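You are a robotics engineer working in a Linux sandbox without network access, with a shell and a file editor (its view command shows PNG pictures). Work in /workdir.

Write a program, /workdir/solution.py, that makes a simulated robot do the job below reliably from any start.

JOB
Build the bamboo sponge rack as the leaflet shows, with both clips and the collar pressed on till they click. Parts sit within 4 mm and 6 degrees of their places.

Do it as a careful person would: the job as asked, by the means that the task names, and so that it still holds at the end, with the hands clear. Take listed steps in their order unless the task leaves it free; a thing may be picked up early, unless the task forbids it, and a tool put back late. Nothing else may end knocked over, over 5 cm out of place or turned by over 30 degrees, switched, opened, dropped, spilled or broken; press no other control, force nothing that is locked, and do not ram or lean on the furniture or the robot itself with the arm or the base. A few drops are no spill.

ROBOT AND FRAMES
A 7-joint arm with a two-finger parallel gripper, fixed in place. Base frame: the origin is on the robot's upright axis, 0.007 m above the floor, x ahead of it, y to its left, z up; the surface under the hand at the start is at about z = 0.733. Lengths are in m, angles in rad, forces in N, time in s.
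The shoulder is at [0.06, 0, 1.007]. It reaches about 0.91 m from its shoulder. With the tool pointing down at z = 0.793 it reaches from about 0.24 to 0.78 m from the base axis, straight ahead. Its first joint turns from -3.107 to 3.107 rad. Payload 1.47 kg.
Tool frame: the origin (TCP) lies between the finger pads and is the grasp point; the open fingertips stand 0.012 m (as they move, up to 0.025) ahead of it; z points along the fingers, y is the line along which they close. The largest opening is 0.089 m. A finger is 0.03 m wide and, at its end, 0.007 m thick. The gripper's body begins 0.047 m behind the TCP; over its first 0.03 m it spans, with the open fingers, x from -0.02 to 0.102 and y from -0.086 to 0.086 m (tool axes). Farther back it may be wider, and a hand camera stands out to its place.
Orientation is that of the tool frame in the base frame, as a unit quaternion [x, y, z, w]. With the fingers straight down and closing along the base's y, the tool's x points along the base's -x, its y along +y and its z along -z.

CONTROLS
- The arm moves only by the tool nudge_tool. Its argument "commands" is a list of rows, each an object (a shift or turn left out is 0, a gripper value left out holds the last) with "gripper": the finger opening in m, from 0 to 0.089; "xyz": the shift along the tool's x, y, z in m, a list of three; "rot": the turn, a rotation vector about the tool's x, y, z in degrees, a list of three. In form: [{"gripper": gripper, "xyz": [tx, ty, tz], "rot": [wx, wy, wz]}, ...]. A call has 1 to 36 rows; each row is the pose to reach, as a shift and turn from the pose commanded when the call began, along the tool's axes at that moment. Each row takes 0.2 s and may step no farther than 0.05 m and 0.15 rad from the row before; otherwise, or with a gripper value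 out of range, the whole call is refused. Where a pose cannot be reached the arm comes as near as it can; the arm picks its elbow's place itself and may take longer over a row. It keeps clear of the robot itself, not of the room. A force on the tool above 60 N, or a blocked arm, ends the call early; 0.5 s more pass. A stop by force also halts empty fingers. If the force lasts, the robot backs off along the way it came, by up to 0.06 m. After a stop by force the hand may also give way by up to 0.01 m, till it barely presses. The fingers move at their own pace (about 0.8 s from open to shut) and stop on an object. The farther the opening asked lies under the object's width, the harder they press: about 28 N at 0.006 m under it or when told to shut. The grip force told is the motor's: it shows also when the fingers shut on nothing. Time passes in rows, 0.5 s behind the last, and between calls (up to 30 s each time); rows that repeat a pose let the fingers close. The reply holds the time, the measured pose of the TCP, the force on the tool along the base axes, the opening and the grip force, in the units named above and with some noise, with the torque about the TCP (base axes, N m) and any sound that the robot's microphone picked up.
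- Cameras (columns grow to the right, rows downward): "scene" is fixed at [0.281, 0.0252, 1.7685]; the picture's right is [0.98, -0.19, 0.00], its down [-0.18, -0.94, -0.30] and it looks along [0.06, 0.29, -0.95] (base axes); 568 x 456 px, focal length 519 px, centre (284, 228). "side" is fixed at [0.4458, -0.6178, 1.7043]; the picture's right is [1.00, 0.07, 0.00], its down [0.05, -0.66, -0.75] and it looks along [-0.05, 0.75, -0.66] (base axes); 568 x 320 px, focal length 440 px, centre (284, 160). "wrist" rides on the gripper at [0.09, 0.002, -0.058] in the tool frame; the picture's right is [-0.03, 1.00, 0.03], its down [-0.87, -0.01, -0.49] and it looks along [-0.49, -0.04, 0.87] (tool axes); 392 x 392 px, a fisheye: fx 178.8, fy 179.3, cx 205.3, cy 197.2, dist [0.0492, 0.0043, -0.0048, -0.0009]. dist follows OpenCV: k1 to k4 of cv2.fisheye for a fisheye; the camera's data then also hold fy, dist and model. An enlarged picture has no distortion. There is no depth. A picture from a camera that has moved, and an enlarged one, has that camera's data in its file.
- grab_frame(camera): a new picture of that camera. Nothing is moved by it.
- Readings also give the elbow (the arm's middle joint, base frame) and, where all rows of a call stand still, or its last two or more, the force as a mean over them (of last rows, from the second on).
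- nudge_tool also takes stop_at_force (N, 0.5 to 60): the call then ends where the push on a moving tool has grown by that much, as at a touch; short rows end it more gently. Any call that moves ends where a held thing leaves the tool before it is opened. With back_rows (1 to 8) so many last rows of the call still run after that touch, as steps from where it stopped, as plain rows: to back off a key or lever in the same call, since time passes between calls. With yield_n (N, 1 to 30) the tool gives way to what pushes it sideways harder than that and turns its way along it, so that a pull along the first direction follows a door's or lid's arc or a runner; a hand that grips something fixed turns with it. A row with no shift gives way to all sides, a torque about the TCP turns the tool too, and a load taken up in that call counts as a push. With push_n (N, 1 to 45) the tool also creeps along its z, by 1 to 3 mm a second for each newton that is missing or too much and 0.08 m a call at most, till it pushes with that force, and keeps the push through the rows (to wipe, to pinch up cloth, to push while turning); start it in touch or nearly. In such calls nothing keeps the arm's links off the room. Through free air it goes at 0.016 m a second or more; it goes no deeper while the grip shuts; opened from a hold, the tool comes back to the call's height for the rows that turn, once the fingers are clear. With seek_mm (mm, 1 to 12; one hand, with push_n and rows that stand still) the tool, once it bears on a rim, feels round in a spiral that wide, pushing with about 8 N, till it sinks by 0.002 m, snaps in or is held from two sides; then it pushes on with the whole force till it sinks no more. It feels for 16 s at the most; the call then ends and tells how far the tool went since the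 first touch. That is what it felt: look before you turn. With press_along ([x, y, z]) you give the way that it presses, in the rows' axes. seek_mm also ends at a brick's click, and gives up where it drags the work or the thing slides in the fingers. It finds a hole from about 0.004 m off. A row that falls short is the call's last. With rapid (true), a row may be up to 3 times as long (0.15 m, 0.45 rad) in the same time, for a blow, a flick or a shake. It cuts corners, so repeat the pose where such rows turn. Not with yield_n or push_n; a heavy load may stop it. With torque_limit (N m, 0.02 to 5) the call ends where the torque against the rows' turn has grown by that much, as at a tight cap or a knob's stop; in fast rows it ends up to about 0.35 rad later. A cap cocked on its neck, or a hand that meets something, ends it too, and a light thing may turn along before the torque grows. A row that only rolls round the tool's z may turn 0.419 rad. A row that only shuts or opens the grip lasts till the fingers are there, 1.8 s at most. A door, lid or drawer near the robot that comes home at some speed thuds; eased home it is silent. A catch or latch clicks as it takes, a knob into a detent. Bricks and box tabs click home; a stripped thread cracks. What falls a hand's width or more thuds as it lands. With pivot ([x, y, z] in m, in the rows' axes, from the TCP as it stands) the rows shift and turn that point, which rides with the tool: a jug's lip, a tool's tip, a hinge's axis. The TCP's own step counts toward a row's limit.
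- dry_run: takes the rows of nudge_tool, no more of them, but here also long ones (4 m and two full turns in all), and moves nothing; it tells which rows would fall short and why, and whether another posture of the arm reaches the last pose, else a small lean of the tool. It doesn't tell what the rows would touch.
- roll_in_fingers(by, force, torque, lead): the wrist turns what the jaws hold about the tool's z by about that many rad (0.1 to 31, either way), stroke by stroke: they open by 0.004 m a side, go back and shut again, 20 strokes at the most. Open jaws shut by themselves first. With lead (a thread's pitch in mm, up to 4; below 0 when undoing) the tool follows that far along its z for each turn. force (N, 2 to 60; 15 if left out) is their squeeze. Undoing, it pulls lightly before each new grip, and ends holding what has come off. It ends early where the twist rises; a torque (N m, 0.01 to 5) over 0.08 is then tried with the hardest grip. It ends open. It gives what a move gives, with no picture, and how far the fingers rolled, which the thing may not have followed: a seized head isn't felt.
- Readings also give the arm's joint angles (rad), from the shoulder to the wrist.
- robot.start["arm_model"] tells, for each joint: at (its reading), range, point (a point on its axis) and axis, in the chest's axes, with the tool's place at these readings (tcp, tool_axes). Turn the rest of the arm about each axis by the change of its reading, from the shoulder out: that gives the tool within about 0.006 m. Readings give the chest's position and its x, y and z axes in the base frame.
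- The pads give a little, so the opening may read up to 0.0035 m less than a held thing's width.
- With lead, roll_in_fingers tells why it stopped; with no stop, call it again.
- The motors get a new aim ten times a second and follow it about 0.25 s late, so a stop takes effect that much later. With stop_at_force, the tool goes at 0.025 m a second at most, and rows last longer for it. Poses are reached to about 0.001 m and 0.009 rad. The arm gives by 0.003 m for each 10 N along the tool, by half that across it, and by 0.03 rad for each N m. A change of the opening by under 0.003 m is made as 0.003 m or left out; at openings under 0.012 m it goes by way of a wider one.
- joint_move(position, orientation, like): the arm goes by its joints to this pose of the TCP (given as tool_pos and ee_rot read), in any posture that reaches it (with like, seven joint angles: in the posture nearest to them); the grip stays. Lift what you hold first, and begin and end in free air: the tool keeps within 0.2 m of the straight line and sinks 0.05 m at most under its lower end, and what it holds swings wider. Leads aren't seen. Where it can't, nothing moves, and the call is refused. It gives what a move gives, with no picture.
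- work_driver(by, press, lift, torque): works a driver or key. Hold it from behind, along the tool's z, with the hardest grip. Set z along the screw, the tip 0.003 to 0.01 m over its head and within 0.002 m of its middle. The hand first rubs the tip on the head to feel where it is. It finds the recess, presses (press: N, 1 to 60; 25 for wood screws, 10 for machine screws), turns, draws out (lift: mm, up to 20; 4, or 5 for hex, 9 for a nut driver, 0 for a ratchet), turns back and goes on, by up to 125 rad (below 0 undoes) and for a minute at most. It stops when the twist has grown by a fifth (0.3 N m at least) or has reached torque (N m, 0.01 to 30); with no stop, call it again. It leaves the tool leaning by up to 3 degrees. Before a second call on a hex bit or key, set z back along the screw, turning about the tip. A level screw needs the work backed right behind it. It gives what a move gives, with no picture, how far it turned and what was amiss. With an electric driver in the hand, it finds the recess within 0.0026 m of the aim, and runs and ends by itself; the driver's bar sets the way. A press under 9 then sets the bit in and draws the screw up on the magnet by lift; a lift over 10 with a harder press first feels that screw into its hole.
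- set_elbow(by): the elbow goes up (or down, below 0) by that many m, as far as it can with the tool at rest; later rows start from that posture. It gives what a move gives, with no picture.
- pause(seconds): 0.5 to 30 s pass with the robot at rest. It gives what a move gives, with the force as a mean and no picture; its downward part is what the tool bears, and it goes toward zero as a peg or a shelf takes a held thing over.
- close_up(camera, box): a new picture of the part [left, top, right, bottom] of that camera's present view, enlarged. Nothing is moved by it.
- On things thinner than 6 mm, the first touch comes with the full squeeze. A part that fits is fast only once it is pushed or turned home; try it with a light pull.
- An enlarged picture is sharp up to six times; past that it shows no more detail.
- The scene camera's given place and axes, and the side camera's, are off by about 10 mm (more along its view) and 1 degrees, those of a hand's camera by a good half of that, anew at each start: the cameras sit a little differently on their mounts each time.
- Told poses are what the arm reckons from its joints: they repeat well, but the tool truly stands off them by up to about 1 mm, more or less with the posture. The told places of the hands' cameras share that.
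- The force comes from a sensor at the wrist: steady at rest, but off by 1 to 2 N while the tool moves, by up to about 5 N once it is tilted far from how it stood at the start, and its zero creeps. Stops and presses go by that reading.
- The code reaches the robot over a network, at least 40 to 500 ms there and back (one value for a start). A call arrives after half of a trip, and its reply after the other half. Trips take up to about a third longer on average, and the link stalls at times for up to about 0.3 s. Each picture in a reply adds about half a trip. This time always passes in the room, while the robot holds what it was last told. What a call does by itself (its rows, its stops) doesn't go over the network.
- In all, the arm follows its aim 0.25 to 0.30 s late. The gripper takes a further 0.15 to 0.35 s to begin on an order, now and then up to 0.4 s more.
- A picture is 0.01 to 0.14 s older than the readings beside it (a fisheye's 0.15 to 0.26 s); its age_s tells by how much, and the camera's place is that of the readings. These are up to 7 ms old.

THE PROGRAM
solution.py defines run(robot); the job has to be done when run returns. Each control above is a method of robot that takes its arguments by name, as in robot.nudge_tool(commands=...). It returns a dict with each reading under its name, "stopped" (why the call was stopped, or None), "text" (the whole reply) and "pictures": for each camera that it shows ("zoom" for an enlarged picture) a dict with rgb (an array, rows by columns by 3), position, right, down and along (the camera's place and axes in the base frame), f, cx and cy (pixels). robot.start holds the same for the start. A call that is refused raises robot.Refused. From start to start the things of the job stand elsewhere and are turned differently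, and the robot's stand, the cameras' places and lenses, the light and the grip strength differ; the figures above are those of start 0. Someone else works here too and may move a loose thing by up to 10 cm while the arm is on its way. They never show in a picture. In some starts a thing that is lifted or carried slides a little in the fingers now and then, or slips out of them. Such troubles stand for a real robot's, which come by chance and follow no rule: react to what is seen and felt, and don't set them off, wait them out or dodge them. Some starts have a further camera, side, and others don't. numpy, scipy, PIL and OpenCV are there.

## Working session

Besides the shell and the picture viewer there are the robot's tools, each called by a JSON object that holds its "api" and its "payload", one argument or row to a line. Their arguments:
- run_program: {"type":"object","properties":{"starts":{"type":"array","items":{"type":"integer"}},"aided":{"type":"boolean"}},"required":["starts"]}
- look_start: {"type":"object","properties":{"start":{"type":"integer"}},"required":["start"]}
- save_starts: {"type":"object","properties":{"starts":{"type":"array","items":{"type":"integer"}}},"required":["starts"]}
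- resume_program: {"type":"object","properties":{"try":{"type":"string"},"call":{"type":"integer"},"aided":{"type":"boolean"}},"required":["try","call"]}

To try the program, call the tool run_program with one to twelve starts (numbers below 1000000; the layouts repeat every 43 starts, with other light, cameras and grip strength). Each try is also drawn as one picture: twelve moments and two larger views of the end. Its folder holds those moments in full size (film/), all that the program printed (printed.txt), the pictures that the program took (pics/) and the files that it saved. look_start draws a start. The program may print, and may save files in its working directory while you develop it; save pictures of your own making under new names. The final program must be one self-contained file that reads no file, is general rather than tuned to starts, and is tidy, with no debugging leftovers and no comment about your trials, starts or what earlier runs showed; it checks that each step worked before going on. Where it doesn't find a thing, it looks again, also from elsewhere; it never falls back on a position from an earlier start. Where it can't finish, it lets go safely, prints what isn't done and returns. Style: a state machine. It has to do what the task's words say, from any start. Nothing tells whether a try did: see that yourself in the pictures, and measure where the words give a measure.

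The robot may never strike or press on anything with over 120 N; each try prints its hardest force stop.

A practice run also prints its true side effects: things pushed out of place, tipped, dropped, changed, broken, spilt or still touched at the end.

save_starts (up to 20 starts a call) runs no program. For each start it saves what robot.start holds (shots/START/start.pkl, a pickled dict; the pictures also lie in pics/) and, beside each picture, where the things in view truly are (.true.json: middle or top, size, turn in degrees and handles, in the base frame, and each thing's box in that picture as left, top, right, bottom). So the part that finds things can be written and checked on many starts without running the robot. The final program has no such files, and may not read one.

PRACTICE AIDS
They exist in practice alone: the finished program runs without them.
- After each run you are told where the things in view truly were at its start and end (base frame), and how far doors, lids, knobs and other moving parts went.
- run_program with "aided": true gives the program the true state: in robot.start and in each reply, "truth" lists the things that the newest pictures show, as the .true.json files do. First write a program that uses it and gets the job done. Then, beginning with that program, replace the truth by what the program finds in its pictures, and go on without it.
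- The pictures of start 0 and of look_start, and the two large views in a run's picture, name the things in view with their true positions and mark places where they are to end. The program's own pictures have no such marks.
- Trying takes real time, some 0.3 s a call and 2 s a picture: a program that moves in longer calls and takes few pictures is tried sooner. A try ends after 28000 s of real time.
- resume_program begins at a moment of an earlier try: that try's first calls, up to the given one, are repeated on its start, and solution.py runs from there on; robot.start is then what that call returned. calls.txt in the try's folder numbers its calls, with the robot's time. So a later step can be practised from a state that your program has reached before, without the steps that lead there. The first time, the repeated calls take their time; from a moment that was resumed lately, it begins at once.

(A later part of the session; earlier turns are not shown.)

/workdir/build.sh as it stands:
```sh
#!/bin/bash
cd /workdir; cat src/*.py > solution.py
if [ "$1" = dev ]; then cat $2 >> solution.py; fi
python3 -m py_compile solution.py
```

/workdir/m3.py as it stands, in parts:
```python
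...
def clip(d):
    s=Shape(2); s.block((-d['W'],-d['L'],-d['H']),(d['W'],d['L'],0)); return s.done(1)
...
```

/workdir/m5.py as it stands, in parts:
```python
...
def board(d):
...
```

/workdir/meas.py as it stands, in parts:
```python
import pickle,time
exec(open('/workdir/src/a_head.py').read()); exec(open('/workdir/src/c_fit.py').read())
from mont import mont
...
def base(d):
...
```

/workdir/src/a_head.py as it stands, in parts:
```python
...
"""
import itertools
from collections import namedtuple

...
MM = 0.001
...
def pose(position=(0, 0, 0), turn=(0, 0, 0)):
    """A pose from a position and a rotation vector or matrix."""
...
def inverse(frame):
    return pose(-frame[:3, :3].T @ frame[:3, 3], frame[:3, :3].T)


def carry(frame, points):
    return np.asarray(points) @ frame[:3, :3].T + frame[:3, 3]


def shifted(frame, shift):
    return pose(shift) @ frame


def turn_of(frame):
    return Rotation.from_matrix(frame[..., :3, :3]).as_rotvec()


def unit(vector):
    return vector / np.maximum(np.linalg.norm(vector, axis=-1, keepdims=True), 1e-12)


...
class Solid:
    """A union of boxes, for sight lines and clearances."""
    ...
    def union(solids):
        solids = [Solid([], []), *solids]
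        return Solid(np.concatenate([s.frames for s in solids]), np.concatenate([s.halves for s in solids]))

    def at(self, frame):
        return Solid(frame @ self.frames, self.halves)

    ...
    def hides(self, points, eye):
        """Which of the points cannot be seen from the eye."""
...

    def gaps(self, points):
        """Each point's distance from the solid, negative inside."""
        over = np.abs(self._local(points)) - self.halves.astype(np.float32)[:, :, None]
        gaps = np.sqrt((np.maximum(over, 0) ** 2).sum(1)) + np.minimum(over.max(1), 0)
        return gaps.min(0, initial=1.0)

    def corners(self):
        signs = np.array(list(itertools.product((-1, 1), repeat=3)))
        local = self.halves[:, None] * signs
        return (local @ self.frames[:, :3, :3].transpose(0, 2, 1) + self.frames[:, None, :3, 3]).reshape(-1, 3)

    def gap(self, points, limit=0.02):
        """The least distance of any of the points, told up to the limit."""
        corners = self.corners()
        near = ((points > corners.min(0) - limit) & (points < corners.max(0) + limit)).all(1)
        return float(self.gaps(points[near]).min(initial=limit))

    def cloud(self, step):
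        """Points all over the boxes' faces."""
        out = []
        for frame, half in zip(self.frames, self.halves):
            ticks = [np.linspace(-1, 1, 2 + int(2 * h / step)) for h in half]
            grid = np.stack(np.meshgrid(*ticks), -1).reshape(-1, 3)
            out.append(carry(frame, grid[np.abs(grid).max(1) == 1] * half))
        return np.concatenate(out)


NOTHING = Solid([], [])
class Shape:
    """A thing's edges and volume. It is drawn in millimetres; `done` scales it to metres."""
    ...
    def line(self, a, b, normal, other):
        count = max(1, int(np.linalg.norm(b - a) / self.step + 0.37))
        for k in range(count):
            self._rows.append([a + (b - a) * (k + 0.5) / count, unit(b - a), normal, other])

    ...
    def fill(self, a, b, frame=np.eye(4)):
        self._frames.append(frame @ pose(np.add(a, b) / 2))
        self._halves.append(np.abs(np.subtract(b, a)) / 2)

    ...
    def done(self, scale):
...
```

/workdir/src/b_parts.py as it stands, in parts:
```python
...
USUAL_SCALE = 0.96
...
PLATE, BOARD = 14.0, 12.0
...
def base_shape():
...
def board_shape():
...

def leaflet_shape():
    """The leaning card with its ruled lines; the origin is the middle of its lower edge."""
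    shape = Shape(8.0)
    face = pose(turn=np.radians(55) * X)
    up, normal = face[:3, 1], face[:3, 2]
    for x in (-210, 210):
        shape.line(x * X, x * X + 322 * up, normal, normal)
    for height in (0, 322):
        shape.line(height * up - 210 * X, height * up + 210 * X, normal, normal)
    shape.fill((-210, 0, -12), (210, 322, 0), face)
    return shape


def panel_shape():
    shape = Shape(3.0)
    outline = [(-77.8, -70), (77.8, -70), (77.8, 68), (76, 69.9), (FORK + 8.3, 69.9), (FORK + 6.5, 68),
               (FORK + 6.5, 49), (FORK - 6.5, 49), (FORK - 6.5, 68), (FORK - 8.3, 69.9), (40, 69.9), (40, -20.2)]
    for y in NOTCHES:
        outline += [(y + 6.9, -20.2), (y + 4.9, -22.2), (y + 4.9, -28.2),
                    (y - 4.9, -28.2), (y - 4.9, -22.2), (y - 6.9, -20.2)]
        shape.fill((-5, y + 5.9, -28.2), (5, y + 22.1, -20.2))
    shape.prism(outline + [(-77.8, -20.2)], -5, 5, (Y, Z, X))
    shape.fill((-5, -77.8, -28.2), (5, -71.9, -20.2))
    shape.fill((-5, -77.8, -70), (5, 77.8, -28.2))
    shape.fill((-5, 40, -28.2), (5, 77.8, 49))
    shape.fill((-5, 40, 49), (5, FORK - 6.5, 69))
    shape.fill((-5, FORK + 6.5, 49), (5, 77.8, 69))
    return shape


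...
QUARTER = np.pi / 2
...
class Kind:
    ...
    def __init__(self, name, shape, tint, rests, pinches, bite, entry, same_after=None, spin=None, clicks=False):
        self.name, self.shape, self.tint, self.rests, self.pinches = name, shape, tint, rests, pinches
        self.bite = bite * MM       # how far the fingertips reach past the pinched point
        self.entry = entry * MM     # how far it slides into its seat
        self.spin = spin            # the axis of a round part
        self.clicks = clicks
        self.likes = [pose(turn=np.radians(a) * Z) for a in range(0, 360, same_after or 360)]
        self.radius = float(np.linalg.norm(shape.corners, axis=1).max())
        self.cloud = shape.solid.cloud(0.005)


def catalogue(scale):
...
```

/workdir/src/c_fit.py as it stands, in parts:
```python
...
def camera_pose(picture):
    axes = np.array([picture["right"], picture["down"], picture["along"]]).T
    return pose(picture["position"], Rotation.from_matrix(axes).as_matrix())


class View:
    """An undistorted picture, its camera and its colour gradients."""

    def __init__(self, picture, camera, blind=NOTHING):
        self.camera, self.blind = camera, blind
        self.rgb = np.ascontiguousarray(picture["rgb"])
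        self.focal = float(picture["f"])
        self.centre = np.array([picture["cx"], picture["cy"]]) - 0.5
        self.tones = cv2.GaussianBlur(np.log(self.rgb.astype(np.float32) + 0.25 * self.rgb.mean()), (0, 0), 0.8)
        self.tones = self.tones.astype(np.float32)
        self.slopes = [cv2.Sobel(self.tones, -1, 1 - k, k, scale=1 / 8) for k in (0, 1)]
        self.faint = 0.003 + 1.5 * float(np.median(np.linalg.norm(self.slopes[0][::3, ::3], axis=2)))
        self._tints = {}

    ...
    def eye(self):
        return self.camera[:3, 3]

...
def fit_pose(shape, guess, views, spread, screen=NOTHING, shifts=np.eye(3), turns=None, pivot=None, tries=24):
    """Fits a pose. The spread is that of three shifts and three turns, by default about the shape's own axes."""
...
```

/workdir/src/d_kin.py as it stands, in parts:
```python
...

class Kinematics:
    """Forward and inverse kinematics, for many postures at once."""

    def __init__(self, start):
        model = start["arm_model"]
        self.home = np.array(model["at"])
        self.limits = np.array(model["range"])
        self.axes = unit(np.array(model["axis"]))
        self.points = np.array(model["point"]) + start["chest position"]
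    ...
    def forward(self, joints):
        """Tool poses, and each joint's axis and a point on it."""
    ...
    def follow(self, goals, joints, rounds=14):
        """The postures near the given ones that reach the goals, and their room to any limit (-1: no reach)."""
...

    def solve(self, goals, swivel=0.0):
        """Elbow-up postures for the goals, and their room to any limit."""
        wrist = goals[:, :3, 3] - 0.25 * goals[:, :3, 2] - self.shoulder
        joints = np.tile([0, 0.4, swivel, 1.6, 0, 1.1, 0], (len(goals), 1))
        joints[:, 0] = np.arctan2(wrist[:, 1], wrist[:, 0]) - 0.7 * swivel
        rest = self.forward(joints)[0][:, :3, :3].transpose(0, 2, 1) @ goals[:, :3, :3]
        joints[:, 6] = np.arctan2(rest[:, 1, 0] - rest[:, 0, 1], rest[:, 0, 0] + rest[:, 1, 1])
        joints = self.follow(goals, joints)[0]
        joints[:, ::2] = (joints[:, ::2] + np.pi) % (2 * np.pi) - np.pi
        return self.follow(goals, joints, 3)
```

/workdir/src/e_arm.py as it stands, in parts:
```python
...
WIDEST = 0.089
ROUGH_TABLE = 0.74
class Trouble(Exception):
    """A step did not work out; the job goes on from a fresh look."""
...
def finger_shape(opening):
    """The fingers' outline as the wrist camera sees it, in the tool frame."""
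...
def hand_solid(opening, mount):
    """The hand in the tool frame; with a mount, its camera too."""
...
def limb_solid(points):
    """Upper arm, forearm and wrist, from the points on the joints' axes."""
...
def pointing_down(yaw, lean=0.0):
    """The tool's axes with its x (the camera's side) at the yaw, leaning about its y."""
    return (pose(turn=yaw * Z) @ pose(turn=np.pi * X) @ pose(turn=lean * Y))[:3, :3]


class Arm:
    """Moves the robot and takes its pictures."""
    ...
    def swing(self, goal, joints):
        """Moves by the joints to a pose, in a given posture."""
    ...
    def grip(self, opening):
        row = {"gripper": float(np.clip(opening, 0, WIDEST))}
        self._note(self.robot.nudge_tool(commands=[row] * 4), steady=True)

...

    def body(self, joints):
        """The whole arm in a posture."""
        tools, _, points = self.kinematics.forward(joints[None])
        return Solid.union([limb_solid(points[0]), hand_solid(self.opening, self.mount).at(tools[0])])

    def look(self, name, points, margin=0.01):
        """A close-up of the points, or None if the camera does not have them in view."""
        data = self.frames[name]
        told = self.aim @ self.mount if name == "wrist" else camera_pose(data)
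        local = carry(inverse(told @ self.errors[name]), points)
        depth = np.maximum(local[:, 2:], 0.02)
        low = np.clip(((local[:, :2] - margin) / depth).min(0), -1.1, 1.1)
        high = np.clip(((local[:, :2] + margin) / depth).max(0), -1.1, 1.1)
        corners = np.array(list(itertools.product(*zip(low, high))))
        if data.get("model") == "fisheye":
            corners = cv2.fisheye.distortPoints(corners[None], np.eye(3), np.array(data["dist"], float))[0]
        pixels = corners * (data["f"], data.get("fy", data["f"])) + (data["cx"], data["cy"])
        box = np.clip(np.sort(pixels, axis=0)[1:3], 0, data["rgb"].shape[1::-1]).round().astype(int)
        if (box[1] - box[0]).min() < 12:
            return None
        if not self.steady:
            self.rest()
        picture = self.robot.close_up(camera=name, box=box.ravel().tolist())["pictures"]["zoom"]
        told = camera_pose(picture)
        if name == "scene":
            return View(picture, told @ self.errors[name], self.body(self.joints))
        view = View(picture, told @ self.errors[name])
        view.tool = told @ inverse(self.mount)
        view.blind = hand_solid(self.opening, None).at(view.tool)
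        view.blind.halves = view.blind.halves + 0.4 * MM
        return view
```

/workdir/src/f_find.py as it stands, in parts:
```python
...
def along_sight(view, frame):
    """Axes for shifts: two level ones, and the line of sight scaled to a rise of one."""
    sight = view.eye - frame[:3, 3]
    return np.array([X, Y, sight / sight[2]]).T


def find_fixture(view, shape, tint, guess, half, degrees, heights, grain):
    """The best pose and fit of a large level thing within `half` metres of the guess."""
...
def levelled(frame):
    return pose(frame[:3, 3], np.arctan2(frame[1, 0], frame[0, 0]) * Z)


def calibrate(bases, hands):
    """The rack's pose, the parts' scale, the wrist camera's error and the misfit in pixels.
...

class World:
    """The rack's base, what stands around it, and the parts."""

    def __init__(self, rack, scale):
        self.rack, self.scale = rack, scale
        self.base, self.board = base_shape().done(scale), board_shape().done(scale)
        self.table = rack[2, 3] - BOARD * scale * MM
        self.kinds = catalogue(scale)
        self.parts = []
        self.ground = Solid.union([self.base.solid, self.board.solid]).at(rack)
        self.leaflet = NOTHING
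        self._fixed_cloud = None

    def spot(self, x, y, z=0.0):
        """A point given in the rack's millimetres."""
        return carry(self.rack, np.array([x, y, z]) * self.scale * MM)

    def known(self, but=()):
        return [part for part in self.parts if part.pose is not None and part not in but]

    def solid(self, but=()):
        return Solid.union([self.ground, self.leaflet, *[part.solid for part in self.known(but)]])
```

View /tmp/a.png

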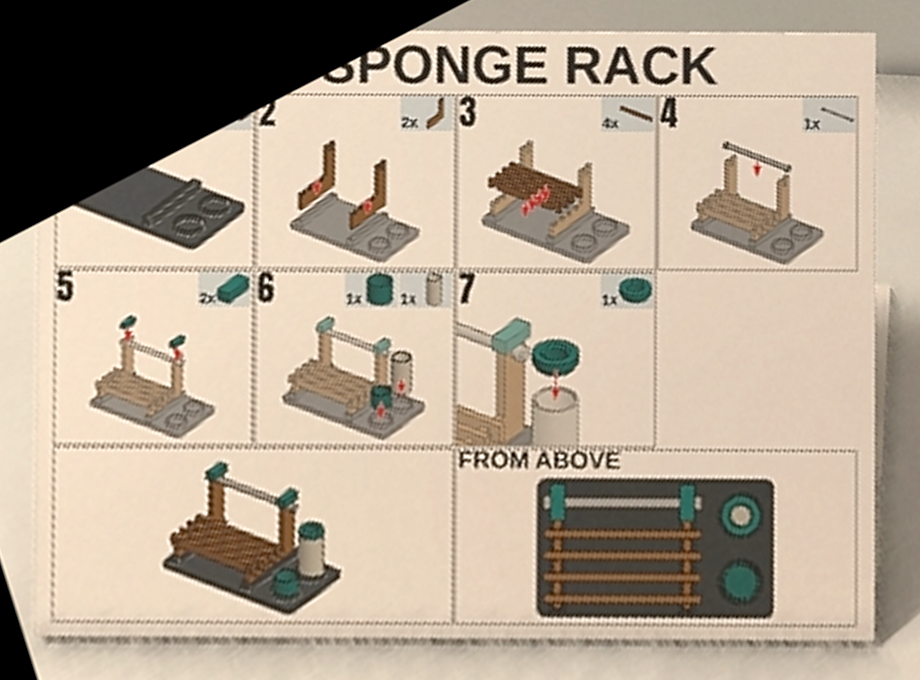

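```bash
cd /workdir && python3 - <<'EOF'
p='src/a_head.py'; s=open(p).read()
a=s.index('    def gaps(self, points):'); b=s.index('    def corners(self):')
s=s[:a]+s[b:]
a=s.index('    def gap(self, points'); b=s.index('    def cloud(')
s=s[:a]+'''    def gap(self, other, limit=0.03):
        """The least gap to another solid, told up to the limit; negative where the two overlap."""
        spans = [solid.frames[:, :3, :3] * solid.halves[:, None] for solid in (self, other)]
        apart = self.frames[:, None, :3, 3] - other.frames[:, :3, 3]
        rough = np.abs(apart) - np.abs(spans[0]).sum(2)[:, None] - np.abs(spans[1]).sum(2)
        i, j = np.nonzero(rough.max(2) < limit)
        own, others = self.frames[i, :3, :3].transpose(0, 2, 1), other.frames[j, :3, :3].transpose(0, 2, 1)
        crossed = np.cross(own[:, :, None], others[:, None]).reshape(-1, 9, 3)
        axes = np.concatenate([own, others, unit(crossed + 1e-9)], 1)
        extents = np.abs(axes @ np.concatenate([spans[0][i], spans[1][j]], 2)).sum(2)
        return float((np.abs(axes @ apart[i, j, :, None])[..., 0] - extents).max(1).min(initial=limit))

'''+s[b:]
open(p,'w').write(s)

p='src/b_parts.py'; s=open(p).read()
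a=s.index('def leaflet_shape'); b=s.index('def panel_shape')
s=s[:a]+'''def leaflet_shape():
    """The leaning card with its ruled lines; the origin is the middle of its lower edge."""
    shape = Shape(8.0)
    face = pose(turn=np.radians(61) * X)
    lines = [((-x, y), (x, y)) for x, y in ((209, 0), (200, 8.5), (200, 95.5), (200, 185))]
    lines += [((x, low), (x, 185)) for x, low in ((-209, 0), (-200.5, 9), (-100, 96), (0, 9), (100, 96), (209, 0))]
    for ends in lines:
        shape.line(*carry(face, np.pad(ends, ((0, 0), (0, 1)))), face[:3, 2], face[:3, 2])
    shape.fill((-212, 0, -10), (212, 305, 0), face)
    shape.fill((-212, 10, 0), (212, 195, 4))
    return shape


'''+s[b:]
s=s.replace("        self.cloud = shape.solid.cloud(0.005)\n","")
open(p,'w').write(s)

p='src/d_kin.py'; s=open(p).read()
a=s.index('    def solve(')
s=s[:a]+'''    def solve(self, goals, swivels=(0.0, -0.6, 0.6, -1.1, 1.1)):
        """Elbow-up postures for the goals, and their room. The elbow swivels out only to free the wrist."""
        wrist = goals[:, :3, 3] - 0.25 * goals[:, :3, 2] - self.shoulder
        joints = np.tile([0, 0.4, swivels[0], 1.6, 0, 1.1, 0], (len(goals), 1))
        joints[:, 0] = np.arctan2(wrist[:, 1], wrist[:, 0]) - 0.7 * swivels[0]
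        rest = self.forward(joints)[0][:, :3, :3].transpose(0, 2, 1) @ goals[:, :3, :3]
        joints[:, 6] = np.arctan2(rest[:, 1, 0] - rest[:, 0, 1], rest[:, 0, 0] + rest[:, 1, 1])
        joints = self.follow(goals, joints)[0]
        joints[:, ::2] = (joints[:, ::2] + np.pi) % (2 * np.pi) - np.pi
        joints, room = self.follow(goals, joints, 3)
        cramped = np.flatnonzero((room > -1) & (room < 2 * JOINT_ROOM))
        if len(cramped) and swivels[1:]:
            others, more = self.solve(goals[cramped], swivels[1:])
            better = more > room[cramped]
            joints[cramped[better]], room[cramped[better]] = others[better], more[better]
        return joints, room


'''
s=s.replace('class Kinematics:','JOINT_ROOM = 0.06\n\n\nclass Kinematics:')
open(p,'w').write(s)

p='src/e_arm.py'; s=open(p).read()
a=s.index('    def body(')
s=s[:a]+'''    def body(self, joints):
        """The whole arm in a posture."""
        tools, _, points = self.kinematics.forward(joints[None])
        return Solid.union([limb_solid(points[0]), hand_solid(self.opening, self.mount).at(tools[0])])

    def _close_up(self, name, low, high):
        data = self.frames[name]
        corners = np.array(list(itertools.product(*zip(low, high))))
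        if data.get("model") == "fisheye":
            corners = cv2.fisheye.distortPoints(corners[None], np.eye(3), np.array(data["dist"], float))[0]
        pixels = corners * (data["f"], data.get("fy", data["f"])) + (data["cx"], data["cy"])
        box = np.clip(np.sort(pixels, axis=0)[1:3] + [[-2], [2]], 0, data["rgb"].shape[1::-1])
        return self.robot.close_up(camera=name, box=box.round().astype(int).ravel().tolist())["pictures"]["zoom"]

    def _mosaic(self, name, low, high, tiles):
        """One picture of a window, given in tangents, pieced together from close-ups."""
        need = (high - low) / self.frames[name]["rgb"].shape[1::-1]
        counts = np.ceil(tiles * need / need.max() - 0.2).clip(1).astype(int)
        focal = float((counts / need).min())
        cuts = [np.linspace(0, size, n + 1).astype(int) for size, n in zip((high - low) * focal, counts)]
        rgb = np.zeros((cuts[1][-1], cuts[0][-1], 3), np.uint8)
        for (left, right), (top, bottom) in itertools.product(*[zip(cut, cut[1:]) for cut in cuts]):
            corner = low + np.divide((left, top), focal)
            tile = self._close_up(name, corner, low + np.divide((right, bottom), focal))
            ratio = tile["f"] / focal
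            warp = np.c_[ratio * np.eye(2), corner * tile["f"] + (tile["cx"], tile["cy"]) + (ratio - 1) / 2]
            rgb[top:bottom, left:right] = cv2.warpAffine(
                np.ascontiguousarray(tile["rgb"]), warp, (int(right - left), int(bottom - top)),
                flags=cv2.INTER_CUBIC | cv2.WARP_INVERSE_MAP, borderMode=cv2.BORDER_REPLICATE)
        return {**tile, "rgb": rgb, "f": focal, "cx": -low[0] * focal, "cy": -low[1] * focal}

    def look(self, name, points, margin=0.01, tiles=1):
        """A list with a close view of the points; it is empty if the camera does not have them in view."""
        data = self.frames[name]
        told = self.aim @ self.mount if name == "wrist" else camera_pose(data)
        field = (np.array([(0, 0), data["rgb"].shape[1::-1]]) - (data["cx"], data["cy"])) / data["f"]
        local = carry(inverse(told @ self.errors[name]), points)
        depth = np.maximum(local[:, 2:], 0.02)
        low = np.clip(((local[:, :2] - margin) / depth).min(0), *field.clip(-1.1, 1.1))
        high = np.clip(((local[:, :2] + margin) / depth).max(0), *field.clip(-1.1, 1.1))
        if (high - low).min() * data["f"] < 16:
            return []
        if not self.steady:
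            self.rest()
        picture = self._mosaic(name, low, high, tiles) if tiles > 1 else self._close_up(name, low, high)
        told = camera_pose(picture)
        if name == "scene":
            return [View(picture, told @ self.errors[name], self.body(self.joints))]
        tool = told @ inverse(self.mount)
        hand = hand_solid(self.opening, None).at(tool)
        return [View(picture, told @ self.errors[name], Solid(hand.frames, hand.halves + 0.4 * MM), tool)]


'''
open(p,'w').write(s)
p='src/c_fit.py'; s=open(p).read()
s=s.replace('''    def __init__(self, picture, camera, blind=NOTHING):
        self.camera, self.blind = camera, blind''','''    def __init__(self, picture, camera, blind=NOTHING, tool=None):
        self.camera, self.blind, self.tool = camera, blind, tool''')
open(p,'w').write(s)
p='src/f_find.py'; s=open(p).read()
s=s[:s.index('class World')]
open(p,'w').write(s)
EOF
cat > src/g_world.py <<'EOF'
# -------------------------------------------------------------------------------------- the world

class World:
    """The rack's base, what stands around it, and the parts."""

    def __init__(self, rack, scale):
        self.rack, self.scale = rack, scale
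        self.base, self.board = base_shape().done(scale), board_shape().done(scale)
        self.level, self.table = rack[2, 3], rack[2, 3] - BOARD * scale * MM
        self.kinds = catalogue(scale)
        self.parts = []
        table = Solid([pose((*rack[:2, 3], self.table - 0.1))], [(2, 2, 0.1)])
        self.ground = Solid.union([self.base.solid.at(rack), self.board.solid.at(rack), table])
        self.leaflet = NOTHING

    def spot(self, x, y, z=0.0):
        """A point given in the rack's millimetres."""
        return carry(self.rack, np.array([x, y, z]) * self.scale * MM)

    def known(self, but=()):
        return [part for part in self.parts if part.pose is not None and part not in but]

    def solid(self, but=()):
        return Solid.union([self.ground, self.leaflet, *[part.solid for part in self.known(but)]])


EOF
cat > src/h_move.py <<'EOF'
# ----------------------------------------------------------------------------------------- routes

HEADROOM = 0.18     # above the board; no part stands as high


class Mover:
    """Takes the arm, and what it carries, from place to place clear of all that is known."""

    def __init__(self, arm, world):
        self.arm, self.world = arm, world
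        self.held, self.hold = None, None       # the part in the fingers, and its pose in the tool frame

    def load(self):
        """The hand and what it carries, in the tool frame."""
        carried = self.held.kind.shape.solid.at(self.hold) if self.held else NOTHING
        return Solid.union([hand_solid(self.arm.opening, self.arm.mount), carried])

    def _is_clear(self, start, end, obstacles):
        """Whether a swing comes no nearer to anything than a safe gap, or than it is at its ends."""
        tools, _, points = self.arm.kinematics.forward(np.linspace(start, end, 12 + int(8 * np.abs(end - start).max())))
        load = self.load()
        gaps = [Solid.union([load.at(tool), limb_solid(links)]).gap(obstacles) for tool, links in zip(tools, points)]
        leeway = [gaps[k] + 0.15 * np.linalg.norm(tools[:, :2, 3] - tools[k, :2, 3], axis=1) for k in (0, -1)]
        return bool((gaps > np.minimum(np.minimum(*leeway) - 2 * MM, 0.022)).all())

    def _raised(self, tool, joints, level):
        """Stops over a pose from which the load clears a level: straight over it, then drawn toward the robot."""
        rise = max(0.0, level - self.load().at(tool).corners()[:, 2].min())
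        inward = unit((self.arm.kinematics.shoulder - tool[:3, 3]) * (1, 1, 0))
        stops = np.array([shifted(tool, rise * Z + way * inward) for way in (0, 0.03, 0.07, 0.12, 0.18)])
        postures, room = self.arm.kinematics.follow(stops, joints)
        return [(stop, posture) for stop, posture, free in zip(stops, postures, room) if free > 0.01]

    def travel(self, goal, joints=None):
        """Goes to the goal, over everything with an empty hand, and as low as is clear with a part."""
        arm, world = self.arm, self.world
        if joints is None:
            (joints,), (room,) = arm.kinematics.solve(goal[None])
            if room < 0.01:
                raise Trouble("that is out of the arm's reach")
        obstacles = world.solid(but=[self.held])
        low = (0.0, 0.05, 0.09, 0.13) if self.held and len(world.known()) == len(world.parts) else ()
        for height in (*low, HEADROOM, HEADROOM + 0.05, HEADROOM + 0.11):
            outs, ins = [[stop for stop in self._raised(tool, posture, world.level + height)
                          if self._is_clear(posture, stop[1], obstacles)]
                         for tool, posture in ((arm.aim, arm.joints), (goal, joints))]
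            for route in itertools.product(outs[:3], ins[:3]):
                if self._is_clear(route[0][1], route[1][1], obstacles):
                    for stop, posture in (*route, (goal, joints)):
                        if not np.allclose(stop, arm.aim, atol=1e-4) or np.abs(posture - arm.joints).max() > 0.2:
                            arm.swing(stop, posture)
                    return
        raise Trouble("there is no clear way for the arm")

    def view(self, point, span, yaws, leans=(25, 15, 35, 5, 45)):
        """Aims the wrist camera at a point from `span` away, at the first yaw and lean (degrees) in reach."""
        arm, world = self.arm, self.world
        goals = []
        for yaw, lean in itertools.product(yaws, leans):
            tool = pose(turn=world.rack[:3, :3] @ pointing_down(*np.radians([yaw, lean])))
            sight = (tool @ arm.mount)[:3, 2]
            tool = shifted(tool, point - carry(tool @ arm.mount, span * Z))
            short = world.level + HEADROOM - self.load().at(tool).corners()[:, 2].min()
            goals.append(shifted(tool, max(0.0, short) * sight / sight[2]))
        for goal, joints, room in zip(goals, *arm.kinematics.solve(np.array(goals), swivels=(0.0,))):
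            if room > 2 * JOINT_ROOM and arm.body(joints).gap(world.leaflet) > 0.025:
                self.travel(goal, joints)
                return True
        return False

    def stand_aside(self):
        """Takes the arm out of the scene camera's sight of the board."""
        arm, middle = self.arm, self.world.rack[:3, 3]
        shoulder = arm.kinematics.shoulder
        ahead = np.arctan2(*(middle - shoulder)[1::-1])
        area = carry(pose(middle, ahead * Z), list(itertools.product(np.linspace(-0.22, 0.22, 8),
                                                                     np.linspace(-0.52, 0.52, 18), [0])))
        goals = np.array([pose(carry(pose(shoulder, bearing * Z), (out, 0, 0.02)), pointing_down(bearing + side))
                          for bearing in ahead + np.radians([-85, -70, -55, -40, 40, 55, 70, 85])
                          for out in (0.3, 0.4) for side in (-QUARTER, QUARTER)])
        postures, room = arm.kinematics.solve(goals, swivels=(0.0,))
        hidden = np.array([arm.body(joints).hides(area, np.array(arm.frames["scene"]["position"])).mean()
                           for joints in postures])
        best = np.argmin(20 * hidden + 0.1 * np.abs(postures - arm.joints).max(1)
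                         + 0.3 * np.abs(postures[:, 0] - ahead) + 100 * (room < 2 * JOINT_ROOM))
        self.travel(goals[best], postures[best])


EOF
cat > src/k_job.py <<'EOF'
# ---------------------------------------------------------------------------------------- the job

def sight_base(arm, middle):
    """The base as the scene camera has it: the close view and the pose there."""
    shape = base_shape().done(USUAL_SCALE)
    whole, = arm.look("scene", [middle], 0.6)
    rough, _ = find_fixture(whole, shape, "dark", pose(middle), 0.35, range(0, 360, 3), (-0.03, 0, 0.03), 0.003)
    for view in arm.look("scene", carry(rough, shape.corners), 0.03):
        yaws = [end + off for end in (0, 180) for off in range(-4, 5)]
        found, fit = find_fixture(view, shape, "dark", levelled(rough), 0.02, yaws, (-0.015, 0, 0.015), 0.0015)
        print('scene base', fit.support)
        if fit.support > 0.4:
            return view, found
    raise Trouble("the rack's base is not to be seen")


def gauge_base(arm, mover):
    """Wrist views of the base from three sides, each with the pose fitted in it."""
    shape, guess = base_shape().done(USUAL_SCALE), mover.world.rack
    sides = [((160, 140, 120), (5, 15, 25)), ((80, 60, 100), (25, 35, 15)), ((0, 20, -20), (5, 15, 25))]
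    bases = []
    for yaws, leans in sides[::-1 if arm.joints[6] > 0 else 1]:
        if not mover.view(guess[:3, 3], 0.31, yaws, leans):
            continue
        view, = arm.look("wrist", carry(guess, shape.corners), 0.015 if bases else 0.04, tiles=2)
        found, fit = find_fixture(view, shape, "dark", guess, 0.06, range(-4, 5), np.arange(-2, 3) * 0.011, 0.002)
        print('wrist base', fit.support)
        if fit.support > 0.35:
            guess = levelled(found)
            bases.append((view, found))
    if len(bases) < 2:
        raise Trouble("the wrist camera does not find the rack's base")
    return bases


def gauge_fingers(arm):
    """Wrist views of the fingers at two openings, each with their shape and fitted pose."""
    hands = []
    for opening in (0.03, 0.07):
        arm.grip(opening)
        shape = finger_shape(arm.opening)
        view, = arm.look("wrist", carry(arm.aim, shape.points), 0.01)
        view.blind = NOTHING
        found, fit = fit_pose(shape, view.tool, [view], [0.004, 0.004, 0.007, 0.01, 0.01, 0.01],
                              shifts=view.camera[:3, :3], tries=400)
        print('fingers', fit.support, fit.values.round(4))
        if fit.support > 0.45:
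            hands.append((view, shape, found))
    arm.grip(WIDEST)
    if not hands:
        raise Trouble("the wrist camera does not find the fingers")
    return hands


EOF
cat > dev_collect.py <<'EOF'
import pickle,time
def pack(o):
    if isinstance(o,View): return dict(rgb=o.rgb,f=o.focal,cx=o.centre[0]+.5,cy=o.centre[1]+.5,camera=o.camera,blind=(o.blind.frames,o.blind.halves),tool=o.tool)
    if isinstance(o,(list,tuple)): return [pack(x) for x in o]
    if isinstance(o,dict): return {k:pack(x) for k,x in o.items()}
    if isinstance(o,Shape): return None
    return o
def run(robot):
    np.set_printoptions(precision=4,suppress=True,linewidth=170)
    t0=time.time(); arm=Arm(robot); cam=camera_pose(arm.frames['scene']); D={}
    middle=cam[:3,3]+cam[:3,2]*(ROUGH_TABLE+.012-cam[2,3])/cam[2,2]
    mover=Mover(arm,World(pose(middle),USUAL_SCALE)); mover.stand_aside()
    sv,Bs=sight_base(arm,middle)
    B=levelled(shifted(Bs,along_sight(sv,Bs)[:,2]*(middle[2]-Bs[2,3])))
    W=mover.world=World(B,USUAL_SCALE)
    D['scene']=arm.look('scene',[W.spot(x,y) for x in(-530,480) for y in(-220,280)],0,tiles=3)
    D['leaflet']=arm.look('scene',[W.spot(x,y,z) for x in (-290,280) for y,z in((180,0),(460,270))],.0,tiles=2)
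    bases=gauge_base(arm,mover); hands=gauge_fingers(arm)
    rack,scale,err,rms=calibrate(bases,hands); print('cal',rack[:3,3]*1e3,np.degrees(turn_of(rack))[2].round(2),round(scale*310,1),err[:3,3]*1e3,np.degrees(turn_of(err)),rms)
    arm.errors['wrist']=err; D.update(scene_base=sv,Bs=Bs,bases=bases,hands=hands,rack=rack,scale=scale,err=err,mount=arm.mount)
    W=mover.world=World(rack,scale); D['wrist']=[]
    for x in (-310,0,290):
        print(mover.view(W.spot(x,10),.36,(90,60,120,0,180,30,150)),end=' ')
        D['wrist']+=arm.look('wrist',[W.spot(x+dx,y) for dx in(-230,230) for y in (-210,250)],.0,tiles=2)
    pickle.dump(pack(D),open('data.pkl','wb')); print('total',time.time()-t0)
EOF
./build.sh dev dev_collect.py
```

```text
(no output)
```

{"api": "run_program", "payload": {
  "starts": [0]
}}

```text
start 0: the program crashed; ended at 4 s after 7 calls; force stops 0; side effects: none; picture: runs/009_start0/film.png
truly, at the start (base frame, m): end panel middle [0.562, 0.23, 0.813], turned 129.0 degrees; end panel middle [0.592, 0.192, 0.813], turned 129.0 degrees; slat middle [0.283, 0.493, 0.756], turned -141.0 degrees; slat middle [0.257, 0.525, 0.756], turned -141.0 degrees; slat middle [0.3, 0.585, 0.756], turned -141.0 degrees; slat middle [0.124, 0.661, 0.751], turned 80.0 degrees; cloth rail middle [0.192, 0.602, 0.754], turned -143.0 degrees; brush holder middle [0.674, 0.167, 0.791], turned -115.0 degrees; scourer holder middle [0.594, 0.096, 0.765], turned 170.0 degrees; rail clip middle [0.371, 0.164, 0.753], turned 152.0 degrees; rail clip middle [0.329, 0.22, 0.753], turned -106.0 degrees; brush collar middle [0.465, 0.077, 0.754], turned -65.0 degrees; rack base middle [0.396, 0.34, 0.76], turned -51.0 degrees; rack parts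 board middle [0.403, 0.346, 0.747], turned -51.0 degrees
truly, at the end (base frame, m): end panel middle [0.562, 0.23, 0.813], turned 129.0 degrees; end panel middle [0.592, 0.192, 0.813], turned 129.0 degrees; slat middle [0.283, 0.493, 0.756], turned -141.0 degrees; slat middle [0.257, 0.525, 0.756], turned -141.0 degrees; slat middle [0.3, 0.585, 0.756], turned -141.0 degrees; slat middle [0.124, 0.661, 0.751], turned 80.0 degrees; cloth rail middle [0.192, 0.602, 0.754], turned -143.0 degrees; brush holder middle [0.674, 0.167, 0.791], turned -115.0 degrees; scourer holder middle [0.594, 0.096, 0.765], turned 170.0 degrees; rail clip middle [0.371, 0.164, 0.753], turned 152.0 degrees; rail clip middle [0.329, 0.22, 0.753], turned -106.0 degrees; brush collar middle [0.465, 0.077, 0.754], turned -65.0 degrees
ink.py", line 68, in call
           ~~~~~~~~~~~~^^
Refused: it found no way there; nothing moved

During handling of the above exception, another exception occurred:

Traceback (most recent call last):
  File "solution.py", line 745, in swing
    reply = self.robot.joint_move(position=goal[:3, 3].tolist(), like=joints.tolist(),
Refused: it found no way there; nothing moved

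During handling of the above exception, another exception occurred:

Traceback (most recent call last):
  File "solution.py", line 745, in swing
    reply = self.robot.joint_move(position=goal[:3, 3].tolist(), like=joints.tolist(),
Refused: it found no way there; nothing moved

The above exception was the direct cause of the following exception:

Traceback (most recent call last):
  File "solution.py", line 1114, in run
    mover=Mover(arm,World(pose(middle),USUAL_SCALE)); mover.stand_aside()
                                                      ~~~~~~~~~~~~~~~~~^^
  File "solution.py", line 1046, in stand_aside
    self.travel(goals[best], postures[best])
    ~~~~~~~~~~~^^^^^^^^^^^^^^^^^^^^^^^^^^^^^
  File "solution.py", line 1011, in travel
    arm.swing(stop, posture)
    ~~~~~~~~~^^^^^^^^^^^^^^^
  File "solution.py", line 752, in swing
    self.swing(goal, joints)
    ~~~~~~~~~~^^^^^^^^^^^^^^
  File "solution.py", line 752, in swing
    self.swing(goal, joints)
    ~~~~~~~~~~^^^^^^^^^^^^^^
  File "solution.py", line 749, in swing
    raise Trouble(f"the arm cannot go there: {refusal}") from refusal
<run_path>.Trouble: the arm cannot go there: it found no way there; nothing moved
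```

```bash
cd /workdir && cut -c1-330 runs/009_start0/calls.txt; python3 -c "
import pickle;s=pickle.load(open('shots/0/start.pkl','rb'));print(s['arm_model'])"
```

```text
1 0.1 s grab_frame
2 0.5 s grab_frame
3 2.5 s joint_move
4 4.0 s joint_move
{'at': [1.33989, -0.24033, 0.03526, 1.93574, 0.00803, 1.44566, -1.76837], 'range': [[-3.05433, 3.05433], [-2.02458, 2.05949], [-3.05433, 3.05433], [-0.05236, 3.15905], [-3.05433, 3.05433], [-1.65806, 3.10669], [-3.05433, 3.05433]], 'point': [[0.06, 0.0, 0.0], [0.06, 0.0, 0.0], [0.044, -0.0679, 0.2846], [0.0539, -0.0179, 0.2971], [0.1219, 0.3249, 0.3314], [0.1219, 0.3249, 0.3314], [0.1369, 0.3995, 0.2344]], 'axis': [[0.0, 0.0, 1.0], [-0.9735, 0.2289, 0.0], [-0.0545, -0.2318, 0.9712], [-0.9807, 0.1954, -0.0084], [0.1949, 0.9729, -0.1243], [-0.9805, 0.1963, -0.0004], [0.0005, 0.0003, -1.0]], 'slides': [False, False, False, False, False, False, False], 'tcp': [0.1369, 0.3995, 0.0846], 'tool_axes': [[-1.0, 0.0001, -0.0005], [0.0001, 1.0, 0.0003], [0.0005, 0.0003, -1.0]]}
```

View /workdir/runs/009_start0/film.png

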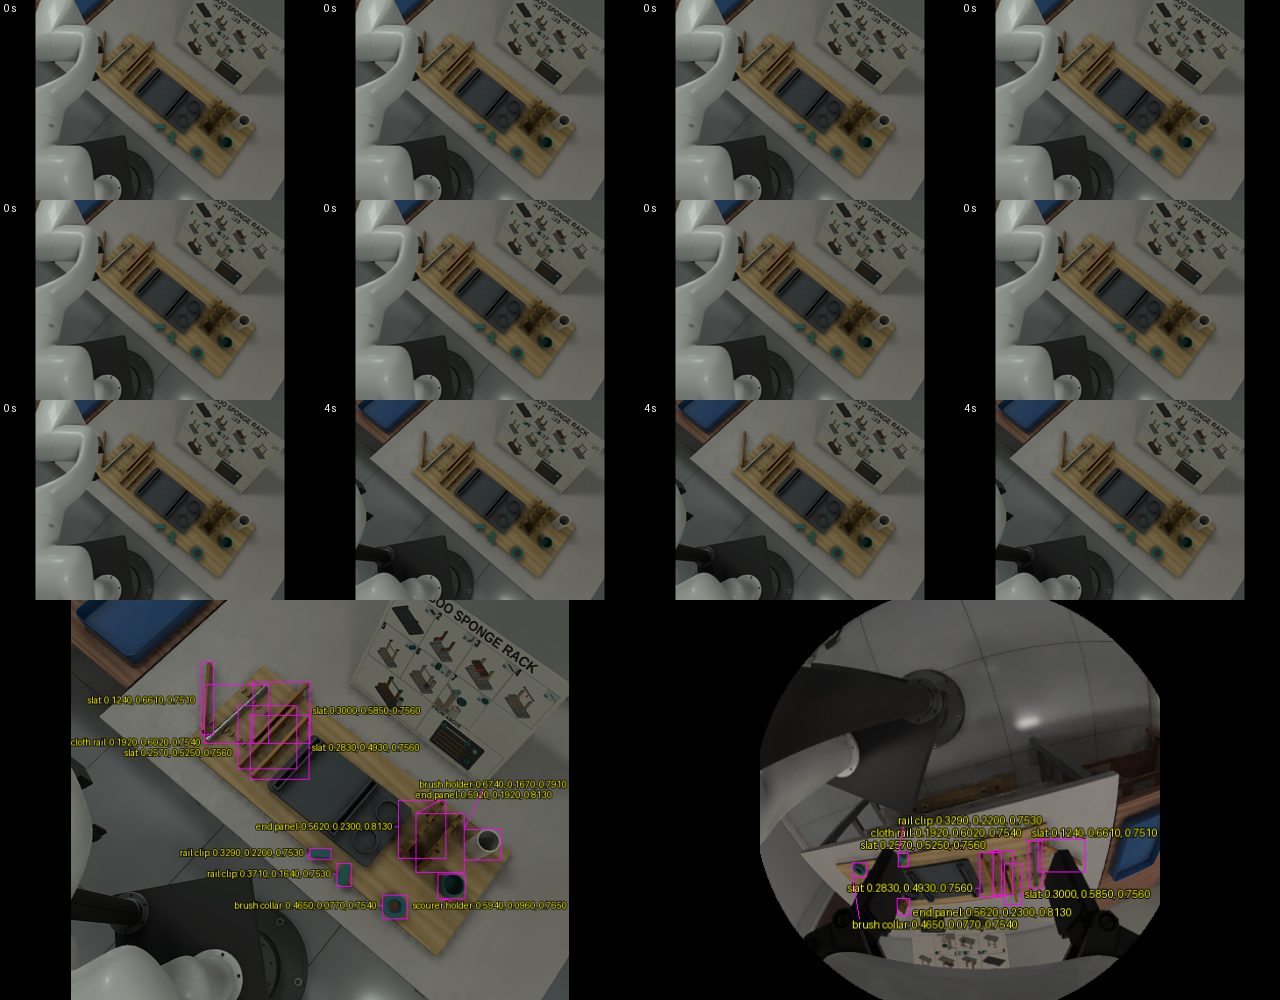

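```bash
cd /workdir && python3 - <<'EOF'
p='src/h_move.py'; s=open(p).read()
s=s.replace("[-85, -70, -55, -40, 40, 55, 70, 85]","[-75, -60, -45, 45, 60, 75]")
a=s.index("        best = np.argmin(20")
s=s[:a]+'''        costs = 10 * hidden + 0.1 * np.abs(postures - arm.joints).max(1) + 0.3 * postures[:, 0] ** 2
        for best in np.argsort(costs + 100 * (room < 2 * JOINT_ROOM))[:8]:
            with contextlib.suppress(Trouble):
                return self.travel(goals[best], postures[best])


'''
open(p,'w').write(s)
p='src/a_head.py'; s=open(p).read()
s=s.replace("import itertools\n","import contextlib\nimport itertools\n")
open(p,'w').write(s)
EOF
./build.sh dev dev_collect.py
```

```text
(no output)
```

{"api": "run_program", "payload": {
  "starts": [0,2,5]
}}

```text
start 0: the program ran to its end; ended at 55 s after 60 calls; force stops 0; side effects: none; picture: runs/010_start0/film.png
truly, at the start (base frame, m): end panel middle [0.562, 0.23, 0.813], turned 129.0 degrees; end panel middle [0.592, 0.192, 0.813], turned 129.0 degrees; slat middle [0.283, 0.493, 0.756], turned -141.0 degrees; slat middle [0.257, 0.525, 0.756], turned -141.0 degrees; slat middle [0.3, 0.585, 0.756], turned -141.0 degrees; slat middle [0.124, 0.661, 0.751], turned 80.0 degrees; cloth rail middle [0.192, 0.602, 0.754], turned -143.0 degrees; brush holder middle [0.674, 0.167, 0.791], turned -115.0 degrees; scourer holder middle [0.594, 0.096, 0.765], turned 170.0 degrees; rail clip middle [0.371, 0.164, 0.753], turned 152.0 degrees; rail clip middle [0.329, 0.22, 0.753], turned -106.0 degrees; brush collar middle [0.465, 0.077, 0.754], turned -65.0 degrees; rack base middle [0.396, 0.34, 0.76], turned -51.0 degrees; rack parts board middle [0.403, 0.346, 0.747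], turned -51.0 degrees
truly, at the end (base frame, m): end panel middle [0.562, 0.23, 0.813], turned 129.0 degrees; end panel middle [0.592, 0.192, 0.813], turned 129.0 degrees; slat middle [0.283, 0.493, 0.756], turned -141.0 degrees; slat middle [0.257, 0.525, 0.756], turned -141.0 degrees; slat middle [0.3, 0.585, 0.756], turned -141.0 degrees; slat middle [0.124, 0.661, 0.751], turned 80.0 degrees; cloth rail middle [0.192, 0.602, 0.754], turned -143.0 degrees; brush holder middle [0.674, 0.167, 0.791], turned -115.0 degrees; scourer holder middle [0.594, 0.096, 0.765], turned 170.0 degrees; rail clip middle [0.371, 0.164, 0.753], turned 152.0 degrees; rail clip middle [0.329, 0.22, 0.753], turned -106.0 degrees; brush collar middle [0.465, 0.077, 0.754], turned -65.0 degrees; rack base middle [0.396, 0.34, 0.76], turned -51.0 degrees; rack parts board middle [0.403, 0.346, 0.747], turned -51.0 degrees
scene base 0.6905381083488464
wrist base 0.594131350517273
wrist base 0.5930365324020386
wrist base 0.5978668332099915
fingers 0.6766135692596436 [ 0.0002 -0.0037 -0.0059 -0.0026  0.0079  0.0042]
fingers 0.839618980884552 [ 0.0002 -0.0039 -0.0062 -0.0035 -0.0084  0.0038]
cal [395.6897 339.8407 744.7388] -50.61 300.1 [-0.7867  4.3674  5.9061] [ 0.2497  0.1344 -0.3932] 0.3435741287347441
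True True True total 45.66203951835632

start 2: the program ran to its end; ended at 53 s after 57 calls; force stops 0; side effects: none; picture: runs/010_start2/film.png
truly, at the start (base frame, m): end panel middle [0.616, 0.335, 0.813], turned 131.0 degrees; end panel middle [0.647, 0.3, 0.813], turned 131.0 degrees; slat middle [0.342, 0.579, 0.758], turned -139.0 degrees; slat middle [0.316, 0.609, 0.758], turned -139.0 degrees; slat middle [0.291, 0.639, 0.758], turned -139.0 degrees; slat middle [0.224, 0.756, 0.747], turned 47.0 degrees; cloth rail middle [0.281, 0.735, 0.755], turned 40.0 degrees; brush holder middle [0.715, 0.266, 0.792], turned 180.0 degrees; scourer holder middle [0.676, 0.16, 0.768], turned 45.0 degrees; rail clip middle [0.605, 0.445, 0.756], turned -97.0 degrees; rail clip middle [0.453, 0.261, 0.756], turned 167.0 degrees; brush collar middle [0.487, 0.186, 0.753], turned -18.0 degrees
truly, at the end (base frame, m): end panel middle [0.616, 0.335, 0.813], turned 131.0 degrees; end panel middle [0.647, 0.3, 0.813], turned 131.0 degrees; slat middle [0.342, 0.579, 0.758], turned -139.0 degrees; slat middle [0.316, 0.609, 0.758], turned -139.0 degrees; slat middle [0.291, 0.639, 0.758], turned -139.0 degrees; slat middle [0.224, 0.756, 0.747], turned 47.0 degrees; cloth rail middle [0.281, 0.735, 0.755], turned 40.0 degrees; brush holder middle [0.715, 0.266, 0.792], turned 180.0 degrees; scourer holder middle [0.676, 0.16, 0.768], turned 45.0 degrees; rail clip middle [0.605, 0.445, 0.756], turned -97.0 degrees; rail clip middle [0.453, 0.261, 0.756], turned 167.0 degrees; brush collar middle [0.487, 0.186, 0.753], turned -18.0 degrees; rack base middle [0.454, 0.436, 0.763], turned -49.0 degrees; rack parts board middle [0.462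, 0.442, 0.75], turned -49.0 degrees
scene base 0.6393646001815796
wrist base 0.6738286018371582
wrist base 0.6004971265792847
wrist base 0.6565489172935486
fingers 0.7809930443763733 [ 0.0053  0.0013 -0.0045  0.0147 -0.0051 -0.0012]
fingers 0.8798595666885376 [ 0.0053  0.0013 -0.0047  0.0141 -0.0085 -0.003 ]
cal [453.4665 436.268  748.0517] -49.05 287.8 [-5.7539 -0.6916  4.4021] [0.3491 0.5753 0.6073] 0.23840831740568308
True True True total 43.403806924819946

start 5: the program ran to its end; ended at 61 s after 58 calls; force stops 0; side effects: none; picture: runs/010_start5/film.png
truly, at the start (base frame, m): end panel middle [0.53, 0.307, 0.82], turned 136.0 degrees; end panel middle [0.565, 0.274, 0.82], turned 136.0 degrees; slat middle [0.229, 0.527, 0.764], turned -134.0 degrees; slat middle [0.2, 0.555, 0.764], turned -134.0 degrees; slat middle [0.153, 0.595, 0.764], turned -133.0 degrees; slat middle [0.123, 0.619, 0.764], turned -132.0 degrees; cloth rail middle [0.036, 0.647, 0.75], turned 34.0 degrees; brush holder middle [0.635, 0.278, 0.798], turned -125.0 degrees; scourer holder middle [0.582, 0.142, 0.773], turned 94.0 degrees; rail clip middle [0.549, 0.098, 0.761], turned -108.0 degrees; rail clip middle [0.479, 0.201, 0.761], turned 129.0 degrees; brush collar middle [0.291, 0.26, 0.758], turned 168.0 degrees; rack base middle [0.357, 0.393, 0.768], turned -44.0 degrees; rack parts board middle [0.363, 0.4, 0.755], turned -44.0 degrees
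truly, at the end (base frame, m): end panel middle [0.53, 0.307, 0.82], turned 136.0 degrees; end panel middle [0.565, 0.274, 0.82], turned 136.0 degrees; slat middle [0.229, 0.527, 0.764], turned -134.0 degrees; slat middle [0.2, 0.555, 0.764], turned -134.0 degrees; slat middle [0.153, 0.595, 0.764], turned -133.0 degrees; slat middle [0.123, 0.619, 0.764], turned -132.0 degrees; cloth rail middle [0.036, 0.647, 0.75], turned 34.0 degrees; brush holder middle [0.635, 0.278, 0.798], turned -125.0 degrees; scourer holder middle [0.582, 0.142, 0.773], turned 94.0 degrees; rail clip middle [0.549, 0.098, 0.761], turned -108.0 degrees; rail clip middle [0.479, 0.201, 0.761], turned 129.0 degrees; brush collar middle [0.291, 0.26, 0.758], turned 168.0 degrees; rack base middle [0.357, 0.393, 0.768], turned -44.0 degrees; rack parts board middle [0.363, 0.4, 0.755], turned -44.0 degrees; rack leaflet middle [0.554, 0.588, 0.874], turned -45.0 degrees
scene base 0.6829116344451904
wrist base 0.7379920482635498
wrist base 0.6327470541000366
wrist base 0.6828838586807251
fingers 0.7707337141036987 [ 0.004  -0.0023 -0.0049 -0.0038  0.0153 -0.0039]
fingers 0.8949772715568542 [ 0.004  -0.0025 -0.0048 -0.0039  0.0081 -0.0042]
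cal [355.6629 393.2601 752.9059] -43.53 292.7 [-3.463   1.7854  5.1545] [-0.4233 -0.3233  0.1166] 0.3189452033297132
True True True total 47.047805309295654
```

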